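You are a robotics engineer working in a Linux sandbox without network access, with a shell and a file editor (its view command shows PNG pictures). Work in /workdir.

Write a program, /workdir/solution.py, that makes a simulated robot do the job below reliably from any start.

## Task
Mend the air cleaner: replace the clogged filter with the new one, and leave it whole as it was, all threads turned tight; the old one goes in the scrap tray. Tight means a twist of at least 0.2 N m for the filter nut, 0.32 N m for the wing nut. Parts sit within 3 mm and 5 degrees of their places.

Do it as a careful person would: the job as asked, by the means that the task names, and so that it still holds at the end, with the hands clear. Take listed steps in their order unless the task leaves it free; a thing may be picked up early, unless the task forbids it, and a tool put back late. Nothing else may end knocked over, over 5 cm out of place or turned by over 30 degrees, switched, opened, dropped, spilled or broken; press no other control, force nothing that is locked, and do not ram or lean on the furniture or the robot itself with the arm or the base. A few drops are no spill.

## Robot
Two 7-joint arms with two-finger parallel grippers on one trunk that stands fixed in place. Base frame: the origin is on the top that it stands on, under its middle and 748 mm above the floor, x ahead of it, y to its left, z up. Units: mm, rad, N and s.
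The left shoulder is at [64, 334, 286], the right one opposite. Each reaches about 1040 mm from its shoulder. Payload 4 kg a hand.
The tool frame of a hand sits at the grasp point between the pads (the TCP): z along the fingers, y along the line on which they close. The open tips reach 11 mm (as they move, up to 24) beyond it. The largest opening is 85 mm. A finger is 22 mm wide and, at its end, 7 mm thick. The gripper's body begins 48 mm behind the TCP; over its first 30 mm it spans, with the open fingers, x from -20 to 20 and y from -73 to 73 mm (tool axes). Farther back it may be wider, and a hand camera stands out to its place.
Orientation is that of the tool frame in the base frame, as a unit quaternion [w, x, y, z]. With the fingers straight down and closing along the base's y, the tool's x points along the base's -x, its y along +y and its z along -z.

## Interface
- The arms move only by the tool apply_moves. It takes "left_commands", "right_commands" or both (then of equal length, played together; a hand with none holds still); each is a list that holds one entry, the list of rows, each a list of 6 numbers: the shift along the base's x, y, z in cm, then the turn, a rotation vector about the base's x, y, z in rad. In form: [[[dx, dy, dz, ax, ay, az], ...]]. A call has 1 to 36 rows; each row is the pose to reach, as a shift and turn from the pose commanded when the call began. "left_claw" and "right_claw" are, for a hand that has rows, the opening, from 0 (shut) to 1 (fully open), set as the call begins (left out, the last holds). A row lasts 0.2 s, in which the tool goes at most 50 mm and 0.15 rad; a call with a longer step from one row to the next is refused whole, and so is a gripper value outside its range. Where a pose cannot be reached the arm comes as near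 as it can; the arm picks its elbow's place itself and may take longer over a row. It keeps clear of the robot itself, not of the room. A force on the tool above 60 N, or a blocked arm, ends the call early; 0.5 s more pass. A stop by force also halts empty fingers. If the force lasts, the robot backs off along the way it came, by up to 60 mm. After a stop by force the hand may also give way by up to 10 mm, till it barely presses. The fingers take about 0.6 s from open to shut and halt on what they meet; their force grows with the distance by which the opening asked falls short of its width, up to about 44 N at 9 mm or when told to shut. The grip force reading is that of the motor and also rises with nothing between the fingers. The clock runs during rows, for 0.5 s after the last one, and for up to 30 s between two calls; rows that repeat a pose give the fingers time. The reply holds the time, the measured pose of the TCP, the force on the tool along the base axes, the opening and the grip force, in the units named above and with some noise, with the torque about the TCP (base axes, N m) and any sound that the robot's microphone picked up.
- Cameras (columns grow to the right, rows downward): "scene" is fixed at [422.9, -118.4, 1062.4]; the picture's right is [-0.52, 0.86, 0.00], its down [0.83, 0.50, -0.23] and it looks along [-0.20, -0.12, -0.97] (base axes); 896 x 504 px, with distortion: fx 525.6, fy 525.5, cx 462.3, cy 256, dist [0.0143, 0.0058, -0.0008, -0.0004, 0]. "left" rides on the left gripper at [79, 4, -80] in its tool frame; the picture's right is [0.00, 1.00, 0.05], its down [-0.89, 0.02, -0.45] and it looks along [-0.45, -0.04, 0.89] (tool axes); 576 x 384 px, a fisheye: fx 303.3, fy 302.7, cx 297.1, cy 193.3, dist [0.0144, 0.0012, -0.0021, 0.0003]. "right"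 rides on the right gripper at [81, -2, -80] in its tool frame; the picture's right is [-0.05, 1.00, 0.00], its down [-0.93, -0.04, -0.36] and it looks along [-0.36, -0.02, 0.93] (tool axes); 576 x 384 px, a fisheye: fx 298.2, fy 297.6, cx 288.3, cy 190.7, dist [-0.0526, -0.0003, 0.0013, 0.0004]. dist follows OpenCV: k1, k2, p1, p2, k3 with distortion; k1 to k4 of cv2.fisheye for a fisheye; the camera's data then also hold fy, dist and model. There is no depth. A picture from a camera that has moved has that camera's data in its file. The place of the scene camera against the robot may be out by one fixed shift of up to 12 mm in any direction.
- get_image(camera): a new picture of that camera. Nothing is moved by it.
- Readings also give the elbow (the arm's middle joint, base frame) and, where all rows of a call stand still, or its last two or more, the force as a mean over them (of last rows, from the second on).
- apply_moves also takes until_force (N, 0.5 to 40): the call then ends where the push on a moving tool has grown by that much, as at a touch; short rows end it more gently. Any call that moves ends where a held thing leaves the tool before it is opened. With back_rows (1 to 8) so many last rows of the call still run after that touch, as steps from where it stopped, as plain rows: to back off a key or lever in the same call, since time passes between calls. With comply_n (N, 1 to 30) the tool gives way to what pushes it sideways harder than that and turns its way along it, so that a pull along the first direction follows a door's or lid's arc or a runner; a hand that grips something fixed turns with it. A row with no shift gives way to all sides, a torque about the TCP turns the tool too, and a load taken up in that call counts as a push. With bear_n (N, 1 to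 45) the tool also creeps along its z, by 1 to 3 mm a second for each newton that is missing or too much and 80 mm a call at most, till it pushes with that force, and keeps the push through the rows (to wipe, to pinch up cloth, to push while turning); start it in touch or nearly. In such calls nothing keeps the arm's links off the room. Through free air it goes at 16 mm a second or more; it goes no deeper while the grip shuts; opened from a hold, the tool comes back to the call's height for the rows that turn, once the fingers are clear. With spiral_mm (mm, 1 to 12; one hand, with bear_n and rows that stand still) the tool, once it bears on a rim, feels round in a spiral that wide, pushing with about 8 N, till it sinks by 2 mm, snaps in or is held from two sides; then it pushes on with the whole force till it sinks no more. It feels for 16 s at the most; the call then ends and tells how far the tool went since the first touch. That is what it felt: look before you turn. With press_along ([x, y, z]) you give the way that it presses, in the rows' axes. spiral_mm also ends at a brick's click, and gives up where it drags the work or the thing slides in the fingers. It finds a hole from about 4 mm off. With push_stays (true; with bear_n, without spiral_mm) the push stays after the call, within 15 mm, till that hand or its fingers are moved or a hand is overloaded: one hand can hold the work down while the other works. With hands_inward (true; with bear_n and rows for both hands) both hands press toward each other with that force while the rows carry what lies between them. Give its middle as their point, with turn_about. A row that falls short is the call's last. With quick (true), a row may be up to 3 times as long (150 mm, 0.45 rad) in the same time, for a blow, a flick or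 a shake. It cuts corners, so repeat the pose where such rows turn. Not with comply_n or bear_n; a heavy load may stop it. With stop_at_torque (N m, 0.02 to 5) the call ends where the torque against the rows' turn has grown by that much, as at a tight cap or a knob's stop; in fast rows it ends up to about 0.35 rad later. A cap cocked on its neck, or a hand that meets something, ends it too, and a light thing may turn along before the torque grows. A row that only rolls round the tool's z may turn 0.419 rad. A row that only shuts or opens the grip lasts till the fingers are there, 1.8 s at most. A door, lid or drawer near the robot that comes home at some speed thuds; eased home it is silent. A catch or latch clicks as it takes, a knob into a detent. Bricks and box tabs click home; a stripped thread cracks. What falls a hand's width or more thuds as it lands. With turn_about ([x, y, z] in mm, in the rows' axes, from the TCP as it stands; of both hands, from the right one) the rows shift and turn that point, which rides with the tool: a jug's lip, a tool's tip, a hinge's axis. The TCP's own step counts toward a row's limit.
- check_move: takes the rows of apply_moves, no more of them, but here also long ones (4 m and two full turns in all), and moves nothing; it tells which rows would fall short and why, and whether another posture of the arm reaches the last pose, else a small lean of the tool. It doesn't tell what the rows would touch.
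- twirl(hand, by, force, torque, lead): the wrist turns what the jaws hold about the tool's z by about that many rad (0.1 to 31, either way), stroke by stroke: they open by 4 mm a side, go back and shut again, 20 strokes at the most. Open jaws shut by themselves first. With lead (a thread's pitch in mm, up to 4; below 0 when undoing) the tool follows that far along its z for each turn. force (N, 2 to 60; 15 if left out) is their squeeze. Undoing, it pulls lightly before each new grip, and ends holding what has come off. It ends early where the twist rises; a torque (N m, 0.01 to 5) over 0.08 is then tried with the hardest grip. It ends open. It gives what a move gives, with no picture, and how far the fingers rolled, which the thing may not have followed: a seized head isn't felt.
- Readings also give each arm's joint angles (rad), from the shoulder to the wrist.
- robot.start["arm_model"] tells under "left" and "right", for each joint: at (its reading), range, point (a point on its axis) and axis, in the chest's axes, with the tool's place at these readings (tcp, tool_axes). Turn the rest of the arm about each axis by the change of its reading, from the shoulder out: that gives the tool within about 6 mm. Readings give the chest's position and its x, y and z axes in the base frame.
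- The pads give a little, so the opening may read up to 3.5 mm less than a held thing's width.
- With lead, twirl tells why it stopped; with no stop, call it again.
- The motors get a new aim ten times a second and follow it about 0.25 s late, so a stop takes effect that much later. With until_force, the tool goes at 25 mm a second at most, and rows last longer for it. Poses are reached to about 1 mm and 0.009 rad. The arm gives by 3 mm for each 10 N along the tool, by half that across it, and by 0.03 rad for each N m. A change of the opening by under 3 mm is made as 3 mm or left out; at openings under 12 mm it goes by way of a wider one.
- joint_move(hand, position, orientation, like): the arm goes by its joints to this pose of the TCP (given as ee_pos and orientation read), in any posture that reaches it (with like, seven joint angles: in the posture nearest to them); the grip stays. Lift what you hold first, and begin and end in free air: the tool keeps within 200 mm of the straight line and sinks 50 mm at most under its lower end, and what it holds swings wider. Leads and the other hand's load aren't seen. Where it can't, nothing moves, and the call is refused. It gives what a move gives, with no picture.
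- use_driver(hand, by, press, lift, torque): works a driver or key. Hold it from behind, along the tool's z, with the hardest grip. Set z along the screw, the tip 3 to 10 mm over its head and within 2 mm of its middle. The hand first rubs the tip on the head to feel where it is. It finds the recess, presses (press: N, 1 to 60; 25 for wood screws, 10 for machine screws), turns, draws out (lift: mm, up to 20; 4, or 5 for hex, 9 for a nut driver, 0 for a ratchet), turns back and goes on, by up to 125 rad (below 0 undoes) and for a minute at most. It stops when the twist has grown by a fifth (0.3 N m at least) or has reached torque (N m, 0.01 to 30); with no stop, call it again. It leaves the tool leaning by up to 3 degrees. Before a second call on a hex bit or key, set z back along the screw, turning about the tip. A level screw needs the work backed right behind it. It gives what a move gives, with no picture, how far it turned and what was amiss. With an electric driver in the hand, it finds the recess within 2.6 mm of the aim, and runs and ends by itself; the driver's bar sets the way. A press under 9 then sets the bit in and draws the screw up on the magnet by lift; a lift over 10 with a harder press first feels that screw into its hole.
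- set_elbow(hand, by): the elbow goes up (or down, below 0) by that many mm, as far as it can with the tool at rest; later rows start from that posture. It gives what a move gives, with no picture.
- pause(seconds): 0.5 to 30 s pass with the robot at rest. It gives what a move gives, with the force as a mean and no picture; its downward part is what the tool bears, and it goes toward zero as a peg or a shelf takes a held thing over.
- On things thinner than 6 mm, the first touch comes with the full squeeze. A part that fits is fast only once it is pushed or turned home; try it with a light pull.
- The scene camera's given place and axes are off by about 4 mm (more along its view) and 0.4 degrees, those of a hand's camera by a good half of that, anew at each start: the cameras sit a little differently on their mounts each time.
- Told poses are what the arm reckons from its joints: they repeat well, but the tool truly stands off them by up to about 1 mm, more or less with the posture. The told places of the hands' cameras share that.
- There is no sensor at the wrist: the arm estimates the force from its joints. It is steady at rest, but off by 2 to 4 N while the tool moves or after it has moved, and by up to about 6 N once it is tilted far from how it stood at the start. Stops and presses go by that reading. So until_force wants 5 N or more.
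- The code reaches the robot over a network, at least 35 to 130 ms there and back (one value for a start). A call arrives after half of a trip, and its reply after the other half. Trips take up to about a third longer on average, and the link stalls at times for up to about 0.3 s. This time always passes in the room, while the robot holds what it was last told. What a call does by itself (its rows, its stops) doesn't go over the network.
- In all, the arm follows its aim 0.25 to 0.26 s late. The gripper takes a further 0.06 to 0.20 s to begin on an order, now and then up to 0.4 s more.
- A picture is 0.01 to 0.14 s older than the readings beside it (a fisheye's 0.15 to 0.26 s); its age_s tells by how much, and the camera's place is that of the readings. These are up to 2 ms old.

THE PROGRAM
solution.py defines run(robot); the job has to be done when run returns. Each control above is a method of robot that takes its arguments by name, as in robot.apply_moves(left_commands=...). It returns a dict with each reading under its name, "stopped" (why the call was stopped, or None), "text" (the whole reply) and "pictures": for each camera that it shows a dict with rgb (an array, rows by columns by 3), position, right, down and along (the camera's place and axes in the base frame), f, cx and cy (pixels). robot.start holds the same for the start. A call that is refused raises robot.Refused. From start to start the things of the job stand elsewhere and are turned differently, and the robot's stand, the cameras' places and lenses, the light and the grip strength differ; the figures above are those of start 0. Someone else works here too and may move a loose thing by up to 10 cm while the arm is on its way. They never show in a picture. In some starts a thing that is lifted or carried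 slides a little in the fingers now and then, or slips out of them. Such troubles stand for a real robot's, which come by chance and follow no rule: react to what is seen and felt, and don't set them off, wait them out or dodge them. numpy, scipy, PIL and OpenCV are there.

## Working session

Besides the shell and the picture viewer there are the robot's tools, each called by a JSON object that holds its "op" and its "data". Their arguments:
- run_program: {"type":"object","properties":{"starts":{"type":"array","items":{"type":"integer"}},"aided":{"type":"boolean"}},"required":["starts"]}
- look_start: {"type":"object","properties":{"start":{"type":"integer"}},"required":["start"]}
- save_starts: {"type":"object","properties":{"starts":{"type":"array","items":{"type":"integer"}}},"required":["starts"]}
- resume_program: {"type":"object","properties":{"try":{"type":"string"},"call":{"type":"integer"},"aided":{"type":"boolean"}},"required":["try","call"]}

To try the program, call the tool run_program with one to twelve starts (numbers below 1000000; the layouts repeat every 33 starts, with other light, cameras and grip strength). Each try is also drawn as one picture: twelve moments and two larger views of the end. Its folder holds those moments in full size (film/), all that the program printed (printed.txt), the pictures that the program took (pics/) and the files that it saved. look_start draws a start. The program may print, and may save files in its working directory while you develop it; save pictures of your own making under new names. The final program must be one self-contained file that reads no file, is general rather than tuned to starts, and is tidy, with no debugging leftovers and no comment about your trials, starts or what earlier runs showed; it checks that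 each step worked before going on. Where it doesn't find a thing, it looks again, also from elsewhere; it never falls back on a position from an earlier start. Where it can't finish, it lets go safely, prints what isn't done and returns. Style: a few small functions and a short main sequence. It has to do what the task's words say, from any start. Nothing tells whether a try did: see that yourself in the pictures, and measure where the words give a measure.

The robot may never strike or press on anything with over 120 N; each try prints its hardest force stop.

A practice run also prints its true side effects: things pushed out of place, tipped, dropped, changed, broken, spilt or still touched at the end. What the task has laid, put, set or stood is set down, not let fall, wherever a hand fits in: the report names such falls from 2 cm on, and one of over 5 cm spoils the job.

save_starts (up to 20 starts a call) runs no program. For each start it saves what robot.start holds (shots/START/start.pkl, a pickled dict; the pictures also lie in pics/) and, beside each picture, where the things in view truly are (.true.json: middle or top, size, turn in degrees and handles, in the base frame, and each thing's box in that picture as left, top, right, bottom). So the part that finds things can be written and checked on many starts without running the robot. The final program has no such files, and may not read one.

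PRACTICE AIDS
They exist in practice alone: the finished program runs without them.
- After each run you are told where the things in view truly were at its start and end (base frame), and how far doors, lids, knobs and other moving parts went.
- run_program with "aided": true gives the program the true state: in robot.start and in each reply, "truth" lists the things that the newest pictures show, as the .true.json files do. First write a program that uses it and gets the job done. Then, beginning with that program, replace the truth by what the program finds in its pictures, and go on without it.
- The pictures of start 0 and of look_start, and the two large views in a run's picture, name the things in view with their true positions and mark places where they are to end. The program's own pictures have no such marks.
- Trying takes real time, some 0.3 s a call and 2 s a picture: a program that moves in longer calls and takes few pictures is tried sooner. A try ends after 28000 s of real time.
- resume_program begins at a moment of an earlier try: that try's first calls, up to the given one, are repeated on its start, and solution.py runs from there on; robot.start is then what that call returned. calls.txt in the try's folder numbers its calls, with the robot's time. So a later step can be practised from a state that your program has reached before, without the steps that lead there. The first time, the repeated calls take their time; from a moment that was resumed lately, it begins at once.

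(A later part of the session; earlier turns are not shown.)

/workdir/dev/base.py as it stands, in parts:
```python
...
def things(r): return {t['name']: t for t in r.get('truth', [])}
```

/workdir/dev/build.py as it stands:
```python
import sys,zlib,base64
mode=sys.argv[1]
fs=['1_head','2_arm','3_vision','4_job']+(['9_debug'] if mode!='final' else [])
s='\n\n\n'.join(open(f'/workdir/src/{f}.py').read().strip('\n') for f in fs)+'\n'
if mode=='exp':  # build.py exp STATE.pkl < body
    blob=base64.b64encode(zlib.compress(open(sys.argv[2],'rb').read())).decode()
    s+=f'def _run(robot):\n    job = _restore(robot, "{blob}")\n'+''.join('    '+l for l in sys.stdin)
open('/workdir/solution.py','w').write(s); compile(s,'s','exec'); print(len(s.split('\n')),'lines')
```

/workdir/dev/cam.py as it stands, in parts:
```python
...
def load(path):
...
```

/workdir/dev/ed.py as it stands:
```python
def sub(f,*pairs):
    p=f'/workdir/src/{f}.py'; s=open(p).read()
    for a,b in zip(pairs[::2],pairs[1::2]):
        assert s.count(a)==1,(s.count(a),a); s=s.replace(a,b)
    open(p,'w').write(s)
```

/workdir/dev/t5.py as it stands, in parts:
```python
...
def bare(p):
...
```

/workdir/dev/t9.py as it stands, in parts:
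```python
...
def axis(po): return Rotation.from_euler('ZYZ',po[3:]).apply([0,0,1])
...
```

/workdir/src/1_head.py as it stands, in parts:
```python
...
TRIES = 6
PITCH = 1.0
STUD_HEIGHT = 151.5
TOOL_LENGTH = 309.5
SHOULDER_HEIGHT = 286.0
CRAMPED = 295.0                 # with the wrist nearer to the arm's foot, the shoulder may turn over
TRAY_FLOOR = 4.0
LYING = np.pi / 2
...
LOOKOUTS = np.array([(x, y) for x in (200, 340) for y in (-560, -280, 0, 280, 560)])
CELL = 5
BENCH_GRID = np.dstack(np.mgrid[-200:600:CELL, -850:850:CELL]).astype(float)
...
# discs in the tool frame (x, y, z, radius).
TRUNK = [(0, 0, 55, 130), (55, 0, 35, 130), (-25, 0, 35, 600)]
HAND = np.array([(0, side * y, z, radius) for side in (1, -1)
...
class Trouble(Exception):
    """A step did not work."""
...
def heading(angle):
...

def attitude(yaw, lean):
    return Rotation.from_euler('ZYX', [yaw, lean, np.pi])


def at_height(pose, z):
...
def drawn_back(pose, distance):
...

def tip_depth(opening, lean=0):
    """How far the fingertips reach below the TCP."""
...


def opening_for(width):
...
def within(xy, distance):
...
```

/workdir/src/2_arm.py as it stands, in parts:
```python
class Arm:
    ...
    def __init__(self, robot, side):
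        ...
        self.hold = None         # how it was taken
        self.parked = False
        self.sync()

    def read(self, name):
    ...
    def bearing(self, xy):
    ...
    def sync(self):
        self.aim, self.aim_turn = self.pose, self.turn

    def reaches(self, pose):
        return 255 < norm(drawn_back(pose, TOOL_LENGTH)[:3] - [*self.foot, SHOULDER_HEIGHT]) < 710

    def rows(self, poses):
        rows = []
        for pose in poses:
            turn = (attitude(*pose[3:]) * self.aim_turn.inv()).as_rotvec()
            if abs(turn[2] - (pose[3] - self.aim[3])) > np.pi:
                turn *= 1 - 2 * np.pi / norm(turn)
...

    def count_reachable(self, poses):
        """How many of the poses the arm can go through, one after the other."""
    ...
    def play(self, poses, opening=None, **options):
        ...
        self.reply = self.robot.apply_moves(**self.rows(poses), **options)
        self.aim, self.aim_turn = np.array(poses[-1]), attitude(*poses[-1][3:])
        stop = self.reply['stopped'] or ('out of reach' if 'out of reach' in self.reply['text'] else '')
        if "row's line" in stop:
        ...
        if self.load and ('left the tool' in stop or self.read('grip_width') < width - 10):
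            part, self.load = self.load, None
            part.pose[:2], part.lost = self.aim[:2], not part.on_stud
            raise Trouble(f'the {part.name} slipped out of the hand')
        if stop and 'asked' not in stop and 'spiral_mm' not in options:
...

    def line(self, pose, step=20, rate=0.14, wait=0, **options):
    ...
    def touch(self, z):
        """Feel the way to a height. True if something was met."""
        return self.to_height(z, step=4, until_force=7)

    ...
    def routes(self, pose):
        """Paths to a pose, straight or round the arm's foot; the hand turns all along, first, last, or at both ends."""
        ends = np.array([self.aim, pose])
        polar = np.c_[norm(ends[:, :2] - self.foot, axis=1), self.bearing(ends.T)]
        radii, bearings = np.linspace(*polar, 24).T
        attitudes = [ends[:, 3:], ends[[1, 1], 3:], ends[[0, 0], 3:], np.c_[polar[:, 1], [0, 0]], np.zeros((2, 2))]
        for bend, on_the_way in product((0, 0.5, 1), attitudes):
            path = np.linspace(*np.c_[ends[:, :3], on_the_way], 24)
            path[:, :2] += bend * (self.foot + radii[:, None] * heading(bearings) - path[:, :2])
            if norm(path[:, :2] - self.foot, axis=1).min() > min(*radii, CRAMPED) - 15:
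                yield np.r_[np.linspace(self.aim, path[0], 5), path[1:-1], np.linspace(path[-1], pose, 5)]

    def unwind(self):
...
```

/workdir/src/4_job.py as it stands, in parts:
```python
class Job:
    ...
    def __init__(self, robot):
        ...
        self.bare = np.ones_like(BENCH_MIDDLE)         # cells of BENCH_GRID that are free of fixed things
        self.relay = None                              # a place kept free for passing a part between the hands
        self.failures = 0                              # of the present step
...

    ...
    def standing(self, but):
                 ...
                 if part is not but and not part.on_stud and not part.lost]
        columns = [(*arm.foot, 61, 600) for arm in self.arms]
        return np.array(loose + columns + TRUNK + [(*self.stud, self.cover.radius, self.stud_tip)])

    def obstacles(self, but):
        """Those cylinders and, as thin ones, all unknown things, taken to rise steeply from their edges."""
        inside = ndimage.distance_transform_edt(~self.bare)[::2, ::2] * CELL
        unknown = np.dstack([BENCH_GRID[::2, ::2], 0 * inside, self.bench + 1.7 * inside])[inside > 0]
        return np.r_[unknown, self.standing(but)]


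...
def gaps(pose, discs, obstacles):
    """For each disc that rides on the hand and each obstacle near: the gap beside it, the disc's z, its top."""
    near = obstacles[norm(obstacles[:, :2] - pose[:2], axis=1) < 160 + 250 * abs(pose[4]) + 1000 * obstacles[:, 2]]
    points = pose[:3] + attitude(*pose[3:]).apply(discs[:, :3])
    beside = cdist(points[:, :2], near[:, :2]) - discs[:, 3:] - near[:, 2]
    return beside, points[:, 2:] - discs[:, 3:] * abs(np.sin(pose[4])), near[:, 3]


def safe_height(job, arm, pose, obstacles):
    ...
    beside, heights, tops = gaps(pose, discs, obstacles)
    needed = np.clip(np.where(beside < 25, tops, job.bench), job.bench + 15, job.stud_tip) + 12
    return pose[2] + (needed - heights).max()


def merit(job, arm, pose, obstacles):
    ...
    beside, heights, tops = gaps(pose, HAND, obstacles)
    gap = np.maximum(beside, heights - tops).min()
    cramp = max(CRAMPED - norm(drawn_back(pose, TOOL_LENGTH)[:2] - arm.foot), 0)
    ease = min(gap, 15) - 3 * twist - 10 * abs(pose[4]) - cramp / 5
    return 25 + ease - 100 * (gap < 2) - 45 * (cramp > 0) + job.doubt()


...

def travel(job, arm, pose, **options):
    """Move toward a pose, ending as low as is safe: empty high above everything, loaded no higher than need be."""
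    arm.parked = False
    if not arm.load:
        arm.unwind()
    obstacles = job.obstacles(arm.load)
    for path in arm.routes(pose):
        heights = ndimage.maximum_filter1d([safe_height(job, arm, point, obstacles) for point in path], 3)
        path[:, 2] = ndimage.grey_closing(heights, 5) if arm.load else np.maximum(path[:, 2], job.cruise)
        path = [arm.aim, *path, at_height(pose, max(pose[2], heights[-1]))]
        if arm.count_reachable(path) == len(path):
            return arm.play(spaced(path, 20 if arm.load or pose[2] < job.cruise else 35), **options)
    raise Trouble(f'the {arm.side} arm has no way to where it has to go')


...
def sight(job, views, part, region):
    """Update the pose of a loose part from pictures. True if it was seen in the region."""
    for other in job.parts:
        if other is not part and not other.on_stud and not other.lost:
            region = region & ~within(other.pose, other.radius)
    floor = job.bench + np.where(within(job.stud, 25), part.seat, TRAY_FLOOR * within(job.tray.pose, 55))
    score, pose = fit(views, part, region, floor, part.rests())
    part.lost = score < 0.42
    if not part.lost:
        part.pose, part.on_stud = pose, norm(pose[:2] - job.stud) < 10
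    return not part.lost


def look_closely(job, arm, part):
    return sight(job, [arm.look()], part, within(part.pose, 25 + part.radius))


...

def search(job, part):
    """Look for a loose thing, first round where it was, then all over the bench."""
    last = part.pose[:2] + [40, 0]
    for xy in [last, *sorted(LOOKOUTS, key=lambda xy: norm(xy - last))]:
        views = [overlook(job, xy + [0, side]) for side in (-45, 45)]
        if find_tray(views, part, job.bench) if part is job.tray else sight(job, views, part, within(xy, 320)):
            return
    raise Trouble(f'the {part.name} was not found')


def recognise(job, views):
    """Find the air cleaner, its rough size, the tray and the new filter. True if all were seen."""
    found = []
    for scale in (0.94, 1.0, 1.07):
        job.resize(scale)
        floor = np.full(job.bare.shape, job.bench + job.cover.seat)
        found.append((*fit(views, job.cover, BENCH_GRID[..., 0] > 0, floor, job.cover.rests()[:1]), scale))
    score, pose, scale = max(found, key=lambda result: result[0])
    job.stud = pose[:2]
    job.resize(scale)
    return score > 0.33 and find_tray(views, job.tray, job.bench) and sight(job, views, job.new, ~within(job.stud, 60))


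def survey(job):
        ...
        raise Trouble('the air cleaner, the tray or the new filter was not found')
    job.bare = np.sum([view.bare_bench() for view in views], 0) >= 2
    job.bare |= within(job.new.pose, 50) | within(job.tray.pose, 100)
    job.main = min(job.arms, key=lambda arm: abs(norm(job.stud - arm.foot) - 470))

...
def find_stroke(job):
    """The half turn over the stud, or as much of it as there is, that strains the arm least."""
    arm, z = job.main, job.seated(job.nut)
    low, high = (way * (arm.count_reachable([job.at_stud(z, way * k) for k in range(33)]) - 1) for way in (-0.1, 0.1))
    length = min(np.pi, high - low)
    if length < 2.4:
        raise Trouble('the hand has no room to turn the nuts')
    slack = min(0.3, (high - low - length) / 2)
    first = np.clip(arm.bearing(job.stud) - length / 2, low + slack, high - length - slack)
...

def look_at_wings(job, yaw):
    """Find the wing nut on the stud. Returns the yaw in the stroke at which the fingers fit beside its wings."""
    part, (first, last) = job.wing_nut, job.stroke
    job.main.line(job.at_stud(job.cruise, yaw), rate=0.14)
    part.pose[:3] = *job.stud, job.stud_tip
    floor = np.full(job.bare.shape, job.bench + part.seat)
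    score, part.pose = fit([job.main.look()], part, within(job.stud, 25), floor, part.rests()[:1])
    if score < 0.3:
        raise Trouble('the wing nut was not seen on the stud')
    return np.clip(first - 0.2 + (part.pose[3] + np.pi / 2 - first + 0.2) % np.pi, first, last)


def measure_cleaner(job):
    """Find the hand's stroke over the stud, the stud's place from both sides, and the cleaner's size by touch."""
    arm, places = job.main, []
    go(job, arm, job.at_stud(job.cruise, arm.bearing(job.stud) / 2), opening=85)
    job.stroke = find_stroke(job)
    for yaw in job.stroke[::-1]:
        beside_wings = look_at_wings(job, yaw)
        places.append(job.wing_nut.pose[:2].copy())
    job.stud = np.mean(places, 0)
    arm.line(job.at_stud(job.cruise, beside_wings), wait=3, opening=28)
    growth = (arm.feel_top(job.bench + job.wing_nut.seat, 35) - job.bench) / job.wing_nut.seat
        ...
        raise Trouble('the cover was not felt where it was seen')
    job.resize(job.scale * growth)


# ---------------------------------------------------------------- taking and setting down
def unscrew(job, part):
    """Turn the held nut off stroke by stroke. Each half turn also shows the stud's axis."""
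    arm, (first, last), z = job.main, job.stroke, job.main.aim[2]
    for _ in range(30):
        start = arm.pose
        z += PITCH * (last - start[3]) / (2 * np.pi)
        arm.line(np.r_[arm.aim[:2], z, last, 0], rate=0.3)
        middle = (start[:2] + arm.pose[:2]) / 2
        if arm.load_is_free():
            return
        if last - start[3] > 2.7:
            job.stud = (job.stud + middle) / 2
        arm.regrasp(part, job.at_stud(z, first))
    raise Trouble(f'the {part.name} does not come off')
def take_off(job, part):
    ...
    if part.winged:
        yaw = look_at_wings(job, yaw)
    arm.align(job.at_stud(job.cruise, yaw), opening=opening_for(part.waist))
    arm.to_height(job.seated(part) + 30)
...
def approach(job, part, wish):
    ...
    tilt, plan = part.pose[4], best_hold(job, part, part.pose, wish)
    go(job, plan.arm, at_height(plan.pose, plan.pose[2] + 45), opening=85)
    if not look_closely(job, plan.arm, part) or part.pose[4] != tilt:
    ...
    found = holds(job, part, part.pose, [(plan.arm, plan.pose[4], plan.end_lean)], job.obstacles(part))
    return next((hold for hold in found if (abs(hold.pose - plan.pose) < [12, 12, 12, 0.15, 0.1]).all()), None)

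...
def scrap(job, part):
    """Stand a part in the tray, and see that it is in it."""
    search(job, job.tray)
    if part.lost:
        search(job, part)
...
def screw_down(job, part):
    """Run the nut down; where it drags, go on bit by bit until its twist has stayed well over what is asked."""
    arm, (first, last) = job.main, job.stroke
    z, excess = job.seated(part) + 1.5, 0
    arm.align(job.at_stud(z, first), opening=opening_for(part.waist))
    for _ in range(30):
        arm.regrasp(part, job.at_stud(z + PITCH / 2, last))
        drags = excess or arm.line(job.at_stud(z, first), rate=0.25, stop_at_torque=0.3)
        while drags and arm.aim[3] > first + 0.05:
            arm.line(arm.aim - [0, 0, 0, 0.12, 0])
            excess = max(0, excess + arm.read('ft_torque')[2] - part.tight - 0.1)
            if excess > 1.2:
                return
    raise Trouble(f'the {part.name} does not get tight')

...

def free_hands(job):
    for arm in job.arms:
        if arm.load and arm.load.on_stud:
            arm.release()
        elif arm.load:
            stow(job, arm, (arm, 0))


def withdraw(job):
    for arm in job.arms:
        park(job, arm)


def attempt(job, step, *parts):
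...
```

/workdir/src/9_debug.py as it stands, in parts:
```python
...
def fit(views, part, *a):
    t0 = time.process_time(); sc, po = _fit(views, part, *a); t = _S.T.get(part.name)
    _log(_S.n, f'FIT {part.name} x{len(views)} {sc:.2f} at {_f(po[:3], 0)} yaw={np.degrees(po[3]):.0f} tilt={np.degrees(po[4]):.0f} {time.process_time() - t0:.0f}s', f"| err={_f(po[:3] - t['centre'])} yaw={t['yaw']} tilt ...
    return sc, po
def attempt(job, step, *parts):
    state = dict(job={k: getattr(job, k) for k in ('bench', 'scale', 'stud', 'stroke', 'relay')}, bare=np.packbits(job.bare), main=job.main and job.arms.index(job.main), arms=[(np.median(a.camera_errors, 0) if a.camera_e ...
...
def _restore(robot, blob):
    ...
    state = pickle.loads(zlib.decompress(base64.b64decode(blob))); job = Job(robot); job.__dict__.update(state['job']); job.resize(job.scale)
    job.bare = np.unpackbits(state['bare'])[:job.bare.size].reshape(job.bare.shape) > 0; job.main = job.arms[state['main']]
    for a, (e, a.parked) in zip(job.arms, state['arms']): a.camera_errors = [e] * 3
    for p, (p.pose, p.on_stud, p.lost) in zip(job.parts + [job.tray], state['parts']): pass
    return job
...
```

View /workdir/pics/z.png

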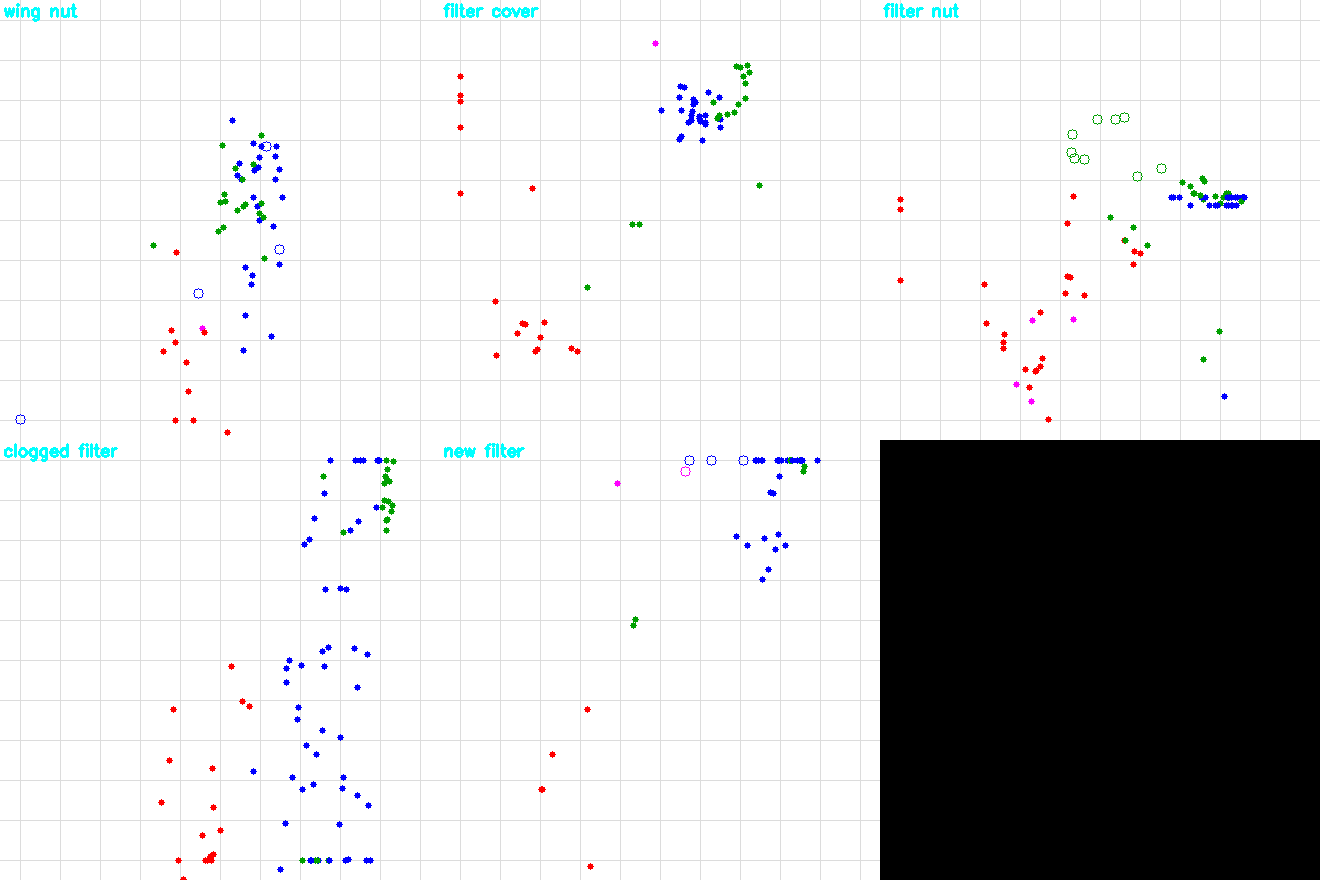

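```bash
cd /workdir/dev; cp -r ../src /workdir/src_024; python - <<'E'
from ed import sub
sub('1_head',
"TRIES = 6\n","TRIES = 8\n",
"TRAY_FLOOR = 4.0\n","TRAY_FLOOR = 4.0\nTALLEST = 300.0                 # nothing on the bench is taken to be taller\nTHREAD = 8.0                    # how far above its seat a nut meets the thread\n",
'''def spaced(''','''def value_at(cells, poses):
    """What a map over BENCH_GRID holds at the places of the poses."""
    return ndimage.map_coordinates(cells, ((poses[:, :2] - BENCH_GRID[0, 0]) / CELL).T, order=0, mode='nearest')


def spaced(''')
sub('3_vision',
'''def refine(views, part, poses, free):
    """Climb from the likeliest poses along the free coordinates; returns the best score and pose."""
    poses = poses[np.argsort(-scores(views, part, poses, 2))[:12]]
''','''def refine(views, part, poses, free, odds):
    """Climb from the likeliest poses along the free coordinates; returns the best sighting."""
    poses = poses[np.argsort(-scores(views, part, poses, 2) - value_at(odds, poses))[:12]]
''',
'''            merit = scores(views, part, tried.reshape(-1, 6), blur).reshape(len(poses), -1)
            poses = tried[np.arange(len(poses)), merit.argmax(1)]
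    return merit.max(), poses[merit.max(1).argmax()]


def fit(views, part, region, floor, rests):
    """The best score and pose of the part resting on the floor (a height for each cell) in a region."""
    size = int(2 * part.radius / CELL)
    hints = [ndimage.uniform_filter(view.plan(view.coloured(part), floor + part.height / 2), size) for view in views]
    cells = region & (np.sort(hints, axis=0)[-2:].min(0) > 0.08)
    places = np.c_[BENCH_GRID[cells], floor[cells], np.zeros((cells.sum(), 3))]
    best = 0, part.pose
    for rest in rests if cells.any() else []:
        poses = (places[:, None] + np.pad(rest, ((0, 0), (2, 0)))).reshape(-1, 6)
        score, pose = refine(views, part, poses, [0, 1, 3] if len(rest) > 1 else [0, 1])
        if score > best[0] + 0.02:
            best = score, pose
    return best
''','''            score = scores(views, part, tried.reshape(-1, 6), blur).reshape(len(poses), -1)
            poses = tried[np.arange(len(poses)), score.argmax(1)]
    return likeliest(map(Sighting, score.max(1) + value_at(odds, poses), score.max(1), poses))


def fit(views, part, odds, floor, rests):
    """The best sighting of the part resting on the floor. Each cell has a height and odds, -1 where it cannot be."""
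    size = 2 * int(part.radius / CELL) + 1
    plans = [view.plan(view.coloured(part), floor + part.height / 2) for view in views]
    inner, outer = (np.sort(ndimage.uniform_filter(plans, (1, k, k)), axis=0)[-2:].min(0) for k in (size, 2 * size + 1))
    cells = (odds > -1) & (inner > 0.08)
    odds = odds + ndimage.maximum_filter(np.maximum(inner - 1.7 * outer, 0), 3)  # a patch of its colour and size
    places = np.c_[BENCH_GRID[cells], floor[cells], np.zeros((cells.sum(), 3))]
    best = Sighting(0, 0, part.pose)
    for rest in rests if cells.any() else []:
        poses = (places[:, None] + np.pad(rest, ((0, 0), (2, 0)))).reshape(-1, 6)
        sighting = refine(views, part, poses, [0, 1, 3] if len(rest) > 1 else [0, 1], odds)
        if sighting.merit > best.merit + 0.02:
            best = sighting
    return best
''',
'''    return refine([view], pads, pads.pose + np.pad(shifts, ((0, 0), (0, 3))), [0, 1, 2])[1][:3] - pads.pose[:3]''',
'''    poses = pads.pose + np.pad(shifts, ((0, 0), (0, 3)))
    return refine([view], pads, poses, [0, 1, 2], np.zeros((1, 1))).pose[:3] - pads.pose[:3]''')
sub('1_head',
"Hold = namedtuple('Hold', 'merit arm pose end_lean')\n","Hold = namedtuple('Hold', 'merit arm pose end_lean')\n\n# A part in pictures: how likely it is all in all, the share of its edges that show, and its pose.\nSighting = namedtuple('Sighting', 'merit score pose')\n",
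"def wrap(",'''def likeliest(choices):
    return max(choices, key=lambda choice: choice.merit)


def wrap(''')
E
grep -n "fit(\|sight(" ../src/4_job.py
```

```text
184:def sight(job, views, part, region):
190:    score, pose = fit(views, part, region, floor, part.rests())
198:    return sight(job, [arm.look()], part, within(part.pose, 25 + part.radius))
215:        if find_tray(views, part, job.bench) if part is job.tray else sight(job, views, part, within(xy, 320)):
226:        found.append((*fit(views, job.cover, BENCH_GRID[..., 0] > 0, floor, job.cover.rests()[:1]), scale))
230:    return score > 0.33 and find_tray(views, job.tray, job.bench) and sight(job, views, job.new, ~within(job.stud, 60))
282:    score, part.pose = fit([job.main.look()], part, within(job.stud, 25), floor, part.rests()[:1])
```

```bash
cd /workdir; for s in 141 144 145 148 150; do echo $s; grep -E 'screw_down p|screw_down/regrasp/grasp|^== .* put_on' runs/024_start$s/log.txt | python -c "
import sys,re
o=''
for l in sys.stdin:
    if l[0]=='=': o+='\n'; continue
    t=int(round(100*float(re.search(r'Tz=(\S+)',l)[1]))); o+=(f'({t})' if 'grasp' in l else f'{t}'+('*' if 'TORQUE' in l else ''))+' '
print(o.strip().replace('\n\n','\n'))"; done; grep -E '^[0-9]+ [0-9]+ r' runs/024_start135/log.txt | grep -oE 'Tz=\S+' | sed 's/Tz=//' | awk '{printf "%d ",$1*100}'
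```

```text
141
(-2) 6 (1) 10 (-1) 5 (7) 4 (13) 0 (6) 7 (3) 6 (-1) 6 (8) 6 (-3) -1 (11) 10 (-1) 6 (2) 16 (-2) -20* 37 59 90 98 
(-13) -10* 3 14 2 10 14 -5 6 17 12 (0) 11 (10) 12 (6) -3 (-10) 9 (-1) -9 (7) 7 (6) -17 (12) 3 (-8) 11 (11) -12* 19 64 65 55 66 94
144
(-17) -5 (-25) -12 (-7) -13 (-9) -8 (-10) -11 (-19) -16* -4 -14 -15 -17 -21 -7 -1 -4 1 -8 -5 -13 -4 6 -11 -15 -7 4 9 1 -20 (-10) -8 (-8) -12 (-7) 0 (-4) -69* 63 79 70 
(-18) -15* 1 2 -3 -12 -3 -10 -19 -15 (-33) -3* 3 -8 -20 -18 -26 -19 -7 -23 -26 -11 -11 -5 2 1 -18 -9 -9 -8 -9 -10 2 0 (-24) -24* -1 11 0 11 7 5 -22 -22 -20 -13 (-24) -4 (-14) 12 (1) -7 (-14) -10 (-5) -1 (-16) -2 (-11) 4 (-1) -22* 28 (14) -58* 58 77 94 102
145
(-1) 1 (-5) 4 (-10) -14 (-10) -12 (0) -19 (-22) -8 (-14) 0 (-11) 8 (-19) 0* -6 -14 -16 6 -4 -4 0 3 -4 -1 -14 -10 -10 -19 -3 -2 (-11) -14 (-22) -13 (3) -5 (-10) -29* 35 70 61 45 22 2 37 90 
(-14) 2 (-12) -8 (-7) -13 (-9) -16 (-5) 1 (-18) -11 (-1) -8 (-5) 0 (-9) 2 (-10) -4 (1) -2 (-21) -16 (-9) -20* 51 48 11 -25 -2 60 65 88 76
148
(-10) -9 (-5) -3 (-5) 4 (-3) -14 (-17) -12 (0) -19 (-2) -9 (-19) -13 (-8) -2 (-7) -24 (-22) -19* -23 -15 0 (-3) 3 (-8) -64* 51 102 123 
(-11) -20 (-8) 3 (-15) -16 (-9) 3 (3) -14 (-14) -4 (-10) -7 (5) 5 (-4) -8 (-9) -6 (1) 0 (4) 6 (-9) -8* 28 76 73 59 33 23 56 78 98
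150
(-13) -1 (-5) -7 (-4) 1 (-14) -4 (-3) -4 (-9) 4 (-11) -2 (-22) 2 (-13) -4 (-1) -4 (-4) -29* 48 (-6) 66 56 47 30 17 60 67 
(-13) 7 (-7) -11 (-13) -12 (3) -5 (-12) 0 (-5) 3 (-7) -1 (-5) -8 (-9) 10 (-11) -31* 39 43 28 27 1 50 54 66 90 106
-10 -9 -16 -27 -28 -5 -19 -8 -22 -14 -9 -9 -14 -13 -13 -17 -13 -23 -15 -13 -13 -15 -9 -4 -14 -28 -21 -16 -20 -17 -26 -24 -9 -9 -14 -11 -19 -27 -7 -6 -38 -40 -11 -6 -31 -25 -15 -14 -24 -21 -5 -1 -17 -20 -16 -15 -21 -27 -32 -28 -20 -8 -9 -8 -14 -14 -14 -8 -20 -19 -11 -10 -20 -20 -1 -4 -12 -19 -17 -16 -24 -25 -17 -16 -10 -8 -3 2 -17 -9 3 -16 -15 -24 -26 -16 -15 -12 -12 0 4 -3 0 -16 -14 -14 -11 -30 -28 -11 -10 -27 -28 -12 -11 -10 -13 -28 -28 -13 -18 -21 -19 -21 -19 10 8 -21 -12 -30 -28 7 5 -13 -12 -4 -6 -28 -28 -31 -36 -16 -15 -23 -24 -39 -40 -23 -14 -13 -14 -6 -30 -25 -8 -9 -31 -32 -19 -21 -17 -17 -17 -16 -27 -24 2 -8 -21 -23 -16 -18 -21 -22 -17 -18 -17 -15 -28 -21 -28 -25 -26 -24 -22 -14 -25 8 
```

```bash
cd /workdir/dev; python - <<'E'
from ed import sub
sub('1_head',
'''def attitude(yaw, lean):
    return Rotation.from_euler('ZYX', [yaw, lean, np.pi])''','''def attitude(yaw, lean, askew=0):
    return Rotation.from_euler('ZYX', [yaw, lean, np.pi + askew])''')
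sub('2_arm',
"        self.parked = False\n","        self.barred = []         # poses to which no way was found\n        self.parked = False\n",
"        self.aim, self.aim_turn = self.pose, self.turn\n","        self.aim, self.askew = self.pose, wrap(self.turn.as_euler('ZYX')[2] - np.pi)\n",
'''    def reaches(self, pose):
        return 255 < norm(drawn_back(pose, TOOL_LENGTH)[:3] - [*self.foot, SHOULDER_HEIGHT]) < 710
''','''    def reaches(self, pose):
        stretch = norm(drawn_back(pose, TOOL_LENGTH)[:3] - [*self.foot, SHOULDER_HEIGHT])
        return 255 < stretch < 710 and not any(alike(pose, barred, 0.3) for barred in self.barred)
''',
'''        rows = []
        for pose in poses:
            turn = (attitude(*pose[3:]) * self.aim_turn.inv()).as_rotvec()
''','''        rows, askew, back = [], self.askew, attitude(*self.aim[3:], self.askew).inv()
        for pose in poses:
            askew -= np.clip(askew, -0.04, 0.04)
            turn = (attitude(*pose[3:], askew) * back).as_rotvec()
''',
"        self.aim, self.aim_turn = np.array(poses[-1]), attitude(*poses[-1][3:])\n","        self.aim, self.askew = np.array(poses[-1]), 0\n",
'''            part, self.load = self.load, None
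            part.pose[:2], part.lost = self.aim[:2], not part.on_stud
''','''            part = self.load
            part.pose[:2], part.lost = self.aim[:2], not part.on_stud
            self.play([self.aim], opening=opening_for(width))
''',
"        return self.to_height(z, step=4, until_force=7)","        return self.to_height(z, step=max(4, abs(z - self.aim[2]) / 30), until_force=7)",
'''        """Paths to a pose, straight or round the arm's foot; the hand turns all along, first, last, or at both ends."""
        ends = np.array([self.aim, pose])
        polar = np.c_[norm(ends[:, :2] - self.foot, axis=1), self.bearing(ends.T)]
        radii, bearings = np.linspace(*polar, 24).T
        attitudes = [ends[:, 3:], ends[[1, 1], 3:], ends[[0, 0], 3:], np.c_[polar[:, 1], [0, 0]], np.zeros((2, 2))]
        for bend, on_the_way in product((0, 0.5, 1), attitudes):
            path = np.linspace(*np.c_[ends[:, :3], on_the_way], 24)
            path[:, :2] += bend * (self.foot + radii[:, None] * heading(bearings) - path[:, :2])
            if norm(path[:, :2] - self.foot, axis=1).min() > min(*radii, CRAMPED) - 15:
                yield np.r_[np.linspace(self.aim, path[0], 5), path[1:-1], np.linspace(path[-1], pose, 5)]
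''','''        """Paths to a pose, round the arm's foot, straight or bent; the hand turns all along, first, last, or both."""
        ends = np.array([self.aim, pose])
        radius = min(*norm(ends[:, :2] - self.foot, axis=1), CRAMPED + 10)
        upright = np.c_[self.bearing(ends.T), [0, 0]]
        attitudes = [ends[:, 3:], ends[[1, 1], 3:], ends[[0, 0], 3:], upright, 0 * upright]
        for bend, on_the_way in product((0, -70, 70), attitudes):
            path = np.linspace(*np.c_[ends[:, :3], on_the_way], 24)
            x, y = path[1:-1, :2].T
            least = self.foot[0] + np.sqrt(np.maximum(radius ** 2 - (y - self.foot[1]) ** 2, 0))
            x[:] = np.maximum(x + bend * np.sin(np.linspace(0.15, 3, 22)), least)
            yield np.r_[np.linspace(self.aim, path[0], 5), path[1:-1], np.linspace(path[-1], pose, 5)]
''')
sub('1_head','''def tip_depth(''','''def alike(pose, other, yaw):
    return (abs(pose - other) < [12, 12, 12, yaw, 0.1]).all()


def tip_depth(''')
sub('4_job',
'''        self.relay = None ''','''        self.beyond = np.zeros(self.bare.shape)        # how deep each cell lies in what stands ahead of the cleaner
        self.relay = None ''',
'''        inside = ndimage.distance_transform_edt(~self.bare)[::2, ::2] * CELL
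        unknown = np.dstack([BENCH_GRID[::2, ::2], 0 * inside, self.bench + 1.7 * inside])[inside > 0]
        return np.r_[unknown, self.standing(but)]
''','''        low = np.minimum(STEEP * ndimage.distance_transform_edt(~self.bare) * CELL, STUD_HEIGHT)
        tall = np.minimum(STEEP * ndimage.maximum_filter1d(self.beyond, 21), TALLEST)
        unknown = np.dstack([BENCH_GRID, 0 * low, self.bench + np.maximum(low, tall)])[::2, ::2]
        return np.r_[unknown[~self.bare[::2, ::2]], self.standing(but)]
''',
'''    near = obstacles[norm(obstacles[:, :2] - pose[:2], axis=1) < 160 + 250 * abs(pose[4]) + 1000 * obstacles[:, 2]]
    points = pose[:3] + attitude(*pose[3:]).apply(discs[:, :3])
''','''    points = pose[:3] + attitude(*pose[3:]).apply(discs[:, :3])
    near = obstacles[norm(obstacles[:, :2] - pose[:2], axis=1) < 160 + 250 * abs(pose[4]) + obstacles[:, 2]]
''',
'''    needed = np.clip(np.where(beside < 25, tops, job.bench), job.bench + 15, job.stud_tip) + 12
    return pose[2] + (needed - heights).max()
''','''    below = np.where((beside < 25) & (tops < ROBOT_HEIGHT), tops, job.bench).max(1, initial=job.bench + 15)
    return pose[2] + (below + 12 - heights[:, 0]).max()
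''',
"    gap = np.maximum(beside, heights - tops).min()\n","    gap = np.maximum(beside, heights - tops).min(initial=20)\n",
"    ease = min(gap, 15) - 3 * twist","    ease = gap - 3 * twist",
"    return 25 + ease -","    return 22 + ease -",
"(*arm.foot, 61, 600)","(*arm.foot, 61, ROBOT_HEIGHT)",
'''def travel(job, arm, pose, **options):
    """Move toward a pose, ending as low as is safe: empty high above everything, loaded no higher than need be."""
    arm.parked = False
    if not arm.load:
        arm.unwind()
    obstacles = job.obstacles(arm.load)
    for path in arm.routes(pose):
        heights = ndimage.maximum_filter1d([safe_height(job, arm, point, obstacles) for point in path], 3)
        path[:, 2] = ndimage.grey_closing(heights, 5) if arm.load else np.maximum(path[:, 2], job.cruise)
        path = [arm.aim, *path, at_height(pose, max(pose[2], heights[-1]))]
        if arm.count_reachable(path) == len(path):
            return arm.play(spaced(path, 20 if arm.load or pose[2] < job.cruise else 35), **options)
    raise Trouble(f'the {arm.side} arm has no way to where it has to go')
''','''def lifted(job, arm, route, obstacles):
    """A route that clears everything and ends as low as is safe; a load goes no higher than need be."""
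    heights = ndimage.maximum_filter1d([safe_height(job, arm, pose, obstacles) for pose in route], 3)
    end = at_height(route[-1], max(route[-1, 2], heights[-1]))
    route[:, 2] = np.maximum(ndimage.grey_closing(heights, 5), 0 if arm.load else np.maximum(route[:, 2], job.cruise))
    return np.array([arm.aim, *route, end])


def travel(job, arm, pose, hover=0, **options):
    """Move to a place over a pose, by the lowest way that the arm can follow on into that pose."""
    arm.parked = False
    if not arm.load:
        arm.unwind()
    obstacles = job.obstacles(arm.load)
    paths = [lifted(job, arm, route, obstacles) for route in arm.routes(at_height(pose, pose[2] + hover))]
    for k in np.argsort([path[:, 2].mean() + 2 * k for k, path in enumerate(paths)]):
        if arm.count_reachable([*paths[k], pose]) > len(paths[k]):
            return arm.play(spaced(paths[k], 20 if arm.load or pose[2] < job.cruise else 35), **options)
    arm.barred.append(pose)
    raise Trouble(f'the {arm.side} arm has no way to where it has to go')
''',
'''    """Update the pose of a loose part from pictures. True if it was seen in the region."""
    for other in job.parts:
        if other is not part and not other.on_stud and not other.lost:
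            region = region & ~within(other.pose, other.radius)
    floor = job.bench + np.where(within(job.stud, 25), part.seat, TRAY_FLOOR * within(job.tray.pose, 55))
    score, pose = fit(views, part, region, floor, part.rests())
    part.lost = score < 0.42
    if not part.lost:
        part.pose, part.on_stud = pose, norm(pose[:2] - job.stud) < 10
    return not part.lost


def look_closely(job, arm, part):
    return sight(job, [arm.look()], part, within(part.pose, 25 + part.radius))
''','''    """The best sighting of a loose part in a region; it is less likely to be among the fixed things."""
    for other in job.parts:
        if other is not part and not other.on_stud and not other.lost:
            region = region & ~within(other.pose, other.radius)
    stud = within(job.stud, 15)
    odds = np.where(region & (job.beyond < 25), -0.35 * ~(job.bare | stud), -1)
    floor = np.where(stud, part.seat + THREAD * (part.tight > 0), TRAY_FLOOR * within(job.tray.pose, 55))
    return fit(views, part, odds, job.bench + floor, part.rests())


def believe(job, part, sighting, least=0.42):
    """Take the part to be where it was sighted, if enough of it showed. True if so."""
    part.lost = sighting.score < least
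    if not part.lost:
        part.pose, part.on_stud = sighting.pose, norm(sighting.pose[:2] - job.stud) < 10
    return not part.lost


def look_closely(job, arm, part):
    return believe(job, part, sight(job, [arm.look()], part, within(part.pose, 30 + part.radius)))
''',
'''def search(job, part):
    """Look for a loose thing, first round where it was, then all over the bench."""
    last = part.pose[:2] + [40, 0]
    for xy in [last, *sorted(LOOKOUTS, key=lambda xy: norm(xy - last))]:
        views = [overlook(job, xy + [0, side]) for side in (-45, 45)]
        if find_tray(views, part, job.bench) if part is job.tray else sight(job, views, part, within(xy, 320)):
            return
    raise Trouble(f'the {part.name} was not found')
''','''def look_round(job, part):
    """Pairs of pictures and the regions they show, first round where a thing was, then all over the bench."""
    last = part.pose[:2] + [40, 0]
    for xy in [last, *sorted(LOOKOUTS, key=lambda xy: norm(xy - last))]:
        yield [overlook(job, xy + [0, side]) for side in (-45, 45)], within(xy, 320)


def search(job, part):
    """Look for a loose part until a sighting is convincing, or take the best of all."""
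    sightings = []
    for views, region in look_round(job, part):
        sightings.append(sight(job, views, part, region))
        if sightings[-1].merit > 0.62 + 0.05 * job.failures:
            break
    if not believe(job, part, likeliest(sightings), least=0.3):
        raise Trouble(f'the {part.name} was not found')


def search_tray(job):
    if not any(find_tray(views, job.tray, job.bench) for views, _ in look_round(job, job.tray)):
        raise Trouble('the scrap tray was not found')
''',
'''    found = []
    for scale in (0.94, 1.0, 1.07):
        job.resize(scale)
        floor = np.full(job.bare.shape, job.bench + job.cover.seat)
        found.append((*fit(views, job.cover, BENCH_GRID[..., 0] > 0, floor, job.cover.rests()[:1]), scale))
    score, pose, scale = max(found, key=lambda result: result[0])
    job.stud = pose[:2]
    job.resize(scale)
    return score > 0.33 and find_tray(views, job.tray, job.bench) and sight(job, views, job.new, ~within(job.stud, 60))
''','''    covers = {}
    for scale in (0.88, 0.94, 1.0, 1.07):
        job.resize(scale)
        covers[scale] = fit_on_seat(job, views, job.cover, BENCH_GRID[..., 0] > 0)
    job.resize(max(covers, key=lambda scale: covers[scale].merit))
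    job.cover.pose = covers[job.scale].pose
    job.stud = job.cover.pose[:2].copy()
    return (covers[job.scale].score > 0.33 and find_tray(views, job.tray, job.bench)
            and believe(job, job.new, sight(job, views, job.new, ~within(job.stud, 60))))


def map_bench(job, views):
    job.bare = np.sum([view.bare_bench() for view in views], 0) >= 2
    job.bare |= within(job.new.pose, 50) | within(job.tray.pose, 100)
    x = BENCH_GRID[..., 0]
    job.beyond = x - np.maximum.accumulate(np.where(job.bare | (x < job.stud[0] + 90), x, x.min()))
''',
'''    job.bare = np.sum([view.bare_bench() for view in views], 0) >= 2
    job.bare |= within(job.new.pose, 50) | within(job.tray.pose, 100)
    job.main =''','''    map_bench(job, views)
    job.main =''',
'''def sight(job''','''def fit_on_seat(job, views, part, region):
    return fit(views, part, region - 1.0, np.full(region.shape, job.bench + part.seat), part.rests()[:1])


def sight(job''',
'''    arm, z = job.main, job.seated(job.nut)
    low, high = (way * (arm.count_reachable([job.at_stud(z, way * k) for k in range(33)]) - 1) for way in (-0.1, 0.1))
    length = min(np.pi, high - low)
    if length < 2.4:
''','''    arm, heights = job.main, (job.seated(job.nut), job.seated(job.wing_nut), job.cruise)
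    low, high = (way * min(arm.count_reachable([job.at_stud(z, way * k) for k in range(34)]) - 2 for z in heights)
                 for way in (-0.1, 0.1))
    length = min(np.pi, high - low)
    if length < 2.2:
''',
"    slack = min(0.3,","    slack = min(0.2,",
'''def look_at_wings(job, yaw):
    """Find the wing nut on the stud. Returns the yaw in the stroke at which the fingers fit beside its wings."""
    part, (first, last) = job.wing_nut, job.stroke
    job.main.line(job.at_stud(job.cruise, yaw), rate=0.14)
    part.pose[:3] = *job.stud, job.stud_tip
    floor = np.full(job.bare.shape, job.bench + part.seat)
    score, part.pose = fit([job.main.look()], part, within(job.stud, 25), floor, part.rests()[:1])
    if score < 0.3:
        raise Trouble('the wing nut was not seen on the stud')
    return np.clip(first - 0.2 + (part.pose[3] + np.pi / 2 - first + 0.2) % np.pi, first, last)
''','''def look_at_stud(job, yaw):
    job.main.line(job.at_stud(job.cruise, yaw))
    return job.main.look()


def find_wing_nut(job, views):
    """The wing nut's place on the stud, and the yaw in the stroke at which the fingers fit beside its wings."""
    part, middle = job.wing_nut, np.mean(job.stroke)
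    part.pose[:3] = *job.stud, job.stud_tip
    _, shown, poses = zip(*[fit_on_seat(job, [view], part, within(job.stud, 25)) for view in views])
    if min(shown) < 0.3:
        raise Trouble('the wing nut was not seen on the stud')
    return np.mean(poses, 0)[:2], np.clip(middle + wrap(poses[-1][3] + np.pi / 2 - middle, np.pi), *job.stroke)
''',
'''    arm, places = job.main, []
    go(job, arm, job.at_stud(job.cruise, arm.bearing(job.stud) / 2), opening=85)
    job.stroke = find_stroke(job)
    for yaw in job.stroke[::-1]:
        beside_wings = look_at_wings(job, yaw)
        places.append(job.wing_nut.pose[:2].copy())
    job.stud = np.mean(places, 0)
''','''    arm, cover = job.main, job.cover
    job.resize(job.scale * (cover.pose[2] - job.bench) / (cover.seat + cover.height / 2))
    go(job, arm, job.at_stud(job.cruise, arm.bearing(job.stud) / 2), opening=85)
    job.stroke = find_stroke(job)
    views = [look_at_stud(job, yaw) for yaw in job.stroke[::-1]]
    job.stud, beside_wings = find_wing_nut(job, views)
''',
'''    job.resize(job.scale * growth)
''','''    job.resize(job.scale * growth)
    job.stud, _ = find_wing_nut(job, views)
''',
'''    """Turn the held nut off stroke by stroke. Each half turn also shows the stud's axis."""
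    arm, (first, last), z = job.main, job.stroke, job.main.aim[2]
    for _ in range(30):
        start = arm.pose
        z += PITCH * (last - start[3]) / (2 * np.pi)
        arm.line(np.r_[arm.aim[:2], z, last, 0], rate=0.3)
        middle = (start[:2] + arm.pose[:2]) / 2
        if arm.load_is_free():
            return
        if last - start[3] > 2.7:
            job.stud = (job.stud + middle) / 2
''','''    """Turn the held nut off stroke by stroke."""
    arm, (first, last), z = job.main, job.stroke, job.main.aim[2]
    for _ in range(STROKES):
        z = min(z + PITCH * (last - arm.aim[3]) / (2 * np.pi), job.seated(part) + THREAD)
        arm.line(job.at_stud(z, last), rate=0.3)
        if arm.load_is_free():
            return
''',
"        yaw = look_at_wings(job, yaw)\n","        _, yaw = find_wing_nut(job, [look_at_stud(job, yaw)])\n",
"    go(job, plan.arm, at_height(plan.pose, plan.pose[2] + 45), opening=85)","    go(job, plan.arm, plan.pose, hover=45, opening=85)",
"if (abs(hold.pose - plan.pose) < [12, 12, 12, 0.15, 0.1]).all()), None)","if alike(hold.pose, plan.pose, 0.15)), None)",
'''    search(job, job.tray)
    if part.lost''','''    search_tray(job)
    if part.lost''',
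'''    search(job, job.tray)
    if norm''','''    search_tray(job)
    if norm''',
'''    """Run the nut down; where it drags, go on bit by bit until its twist has stayed well over what is asked."""
    arm, (first, last) = job.main, job.stroke
    z, excess = job.seated(part) + 1.5, 0
    arm.align(job.at_stud(z, first), opening=opening_for(part.waist))
    for _ in range(30):
        arm.regrasp(part, job.at_stud(z + PITCH / 2, last))
        drags = excess or arm.line(job.at_stud(z, first), rate=0.25, stop_at_torque=0.3)
        while drags and arm.aim[3] > first + 0.05:
            arm.line(arm.aim - [0, 0, 0, 0.12, 0])
            excess = max(0, excess + arm.read('ft_torque')[2] - part.tight - 0.1)
            if excess > 1.2:
                return
''','''    """Run the nut down; where it drags, go on bit by bit until it keeps resisting, with more twist than is asked."""
    arm, (first, last) = job.main, job.stroke
    z, resistance, idle = job.seated(part) + 1.5, 0, []
    arm.align(job.at_stud(z, first), opening=opening_for(part.waist))
    for _ in range(STROKES):
        arm.regrasp(part, job.at_stud(z + PITCH / 2, last))
        idle.append(arm.read('ft_torque')[2])
        drags = resistance or arm.line(job.at_stud(z, first), rate=0.25, stop_at_torque=0.3)
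        while drags and arm.aim[3] > first + 0.05:
            arm.line(arm.aim - [0, 0, 0, 0.12, 0])
            twist = arm.read('ft_torque')[2] - np.median(idle)
            resistance = max(0, resistance + twist - 0.75 * part.tight)
            if resistance > 1.6 and twist > part.tight + 0.15:
                return
''',
'''def free_hands(job):
    for arm in job.arms:
        if arm.load and arm.load.on_stud:
            arm.release()
        elif arm.load:
            stow(job, arm, (arm, 0))
''','''def free_hands(job):
    """Put down what is held: at a clear place or, as a last resort, right where it is."""
    for arm in job.arms:
        part = arm.load
        if part and part.on_stud:
            arm.release()
        elif part and job.failures < TRIES - 2:
            stow(job, arm, (arm, 0))
        elif part:
            arm.touch(job.bench)
            arm.release()
            part.pose[:2], part.lost = arm.aim[:2], True
''')
sub('1_head',"TRIES = 8\n","TRIES = 8\nSTROKES = 36\n","SHOULDER_HEIGHT = 286.0\n","SHOULDER_HEIGHT = 286.0\nROBOT_HEIGHT = 600.0\n",
"TALLEST = 300.0                 # nothing on the bench is taken to be taller\n","STEEP, TALLEST = 1.7, 300.0     # unknown things are taken to rise from their edges at this slope, to this height\n",
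"(-25, 0, 35, 600)","(-25, 0, 35, ROBOT_HEIGHT)")
sub('9_debug',"    t0 = time.process_time(); sc, po = _fit(views, part, *a); t =","    t0 = time.process_time(); r = me, sc, po = _fit(views, part, *a); t =","{sc:.2f} at","{sc:.2f}/{me:.2f} at","    return sc, po\n","    return r\n",
"job.main = job.arms[state['main']]\n","job.main = job.arms[state['main']]\n    x = BENCH_GRID[..., 0]; job.beyond = x - np.maximum.accumulate(np.where(job.bare | (x < job.stud[0] + 90), x, x.min()))\n")
E
cd ..; python dev/build.py final; python dev/lint.py
```

```text
1093 lines
unused {'run'}
longest 120
```

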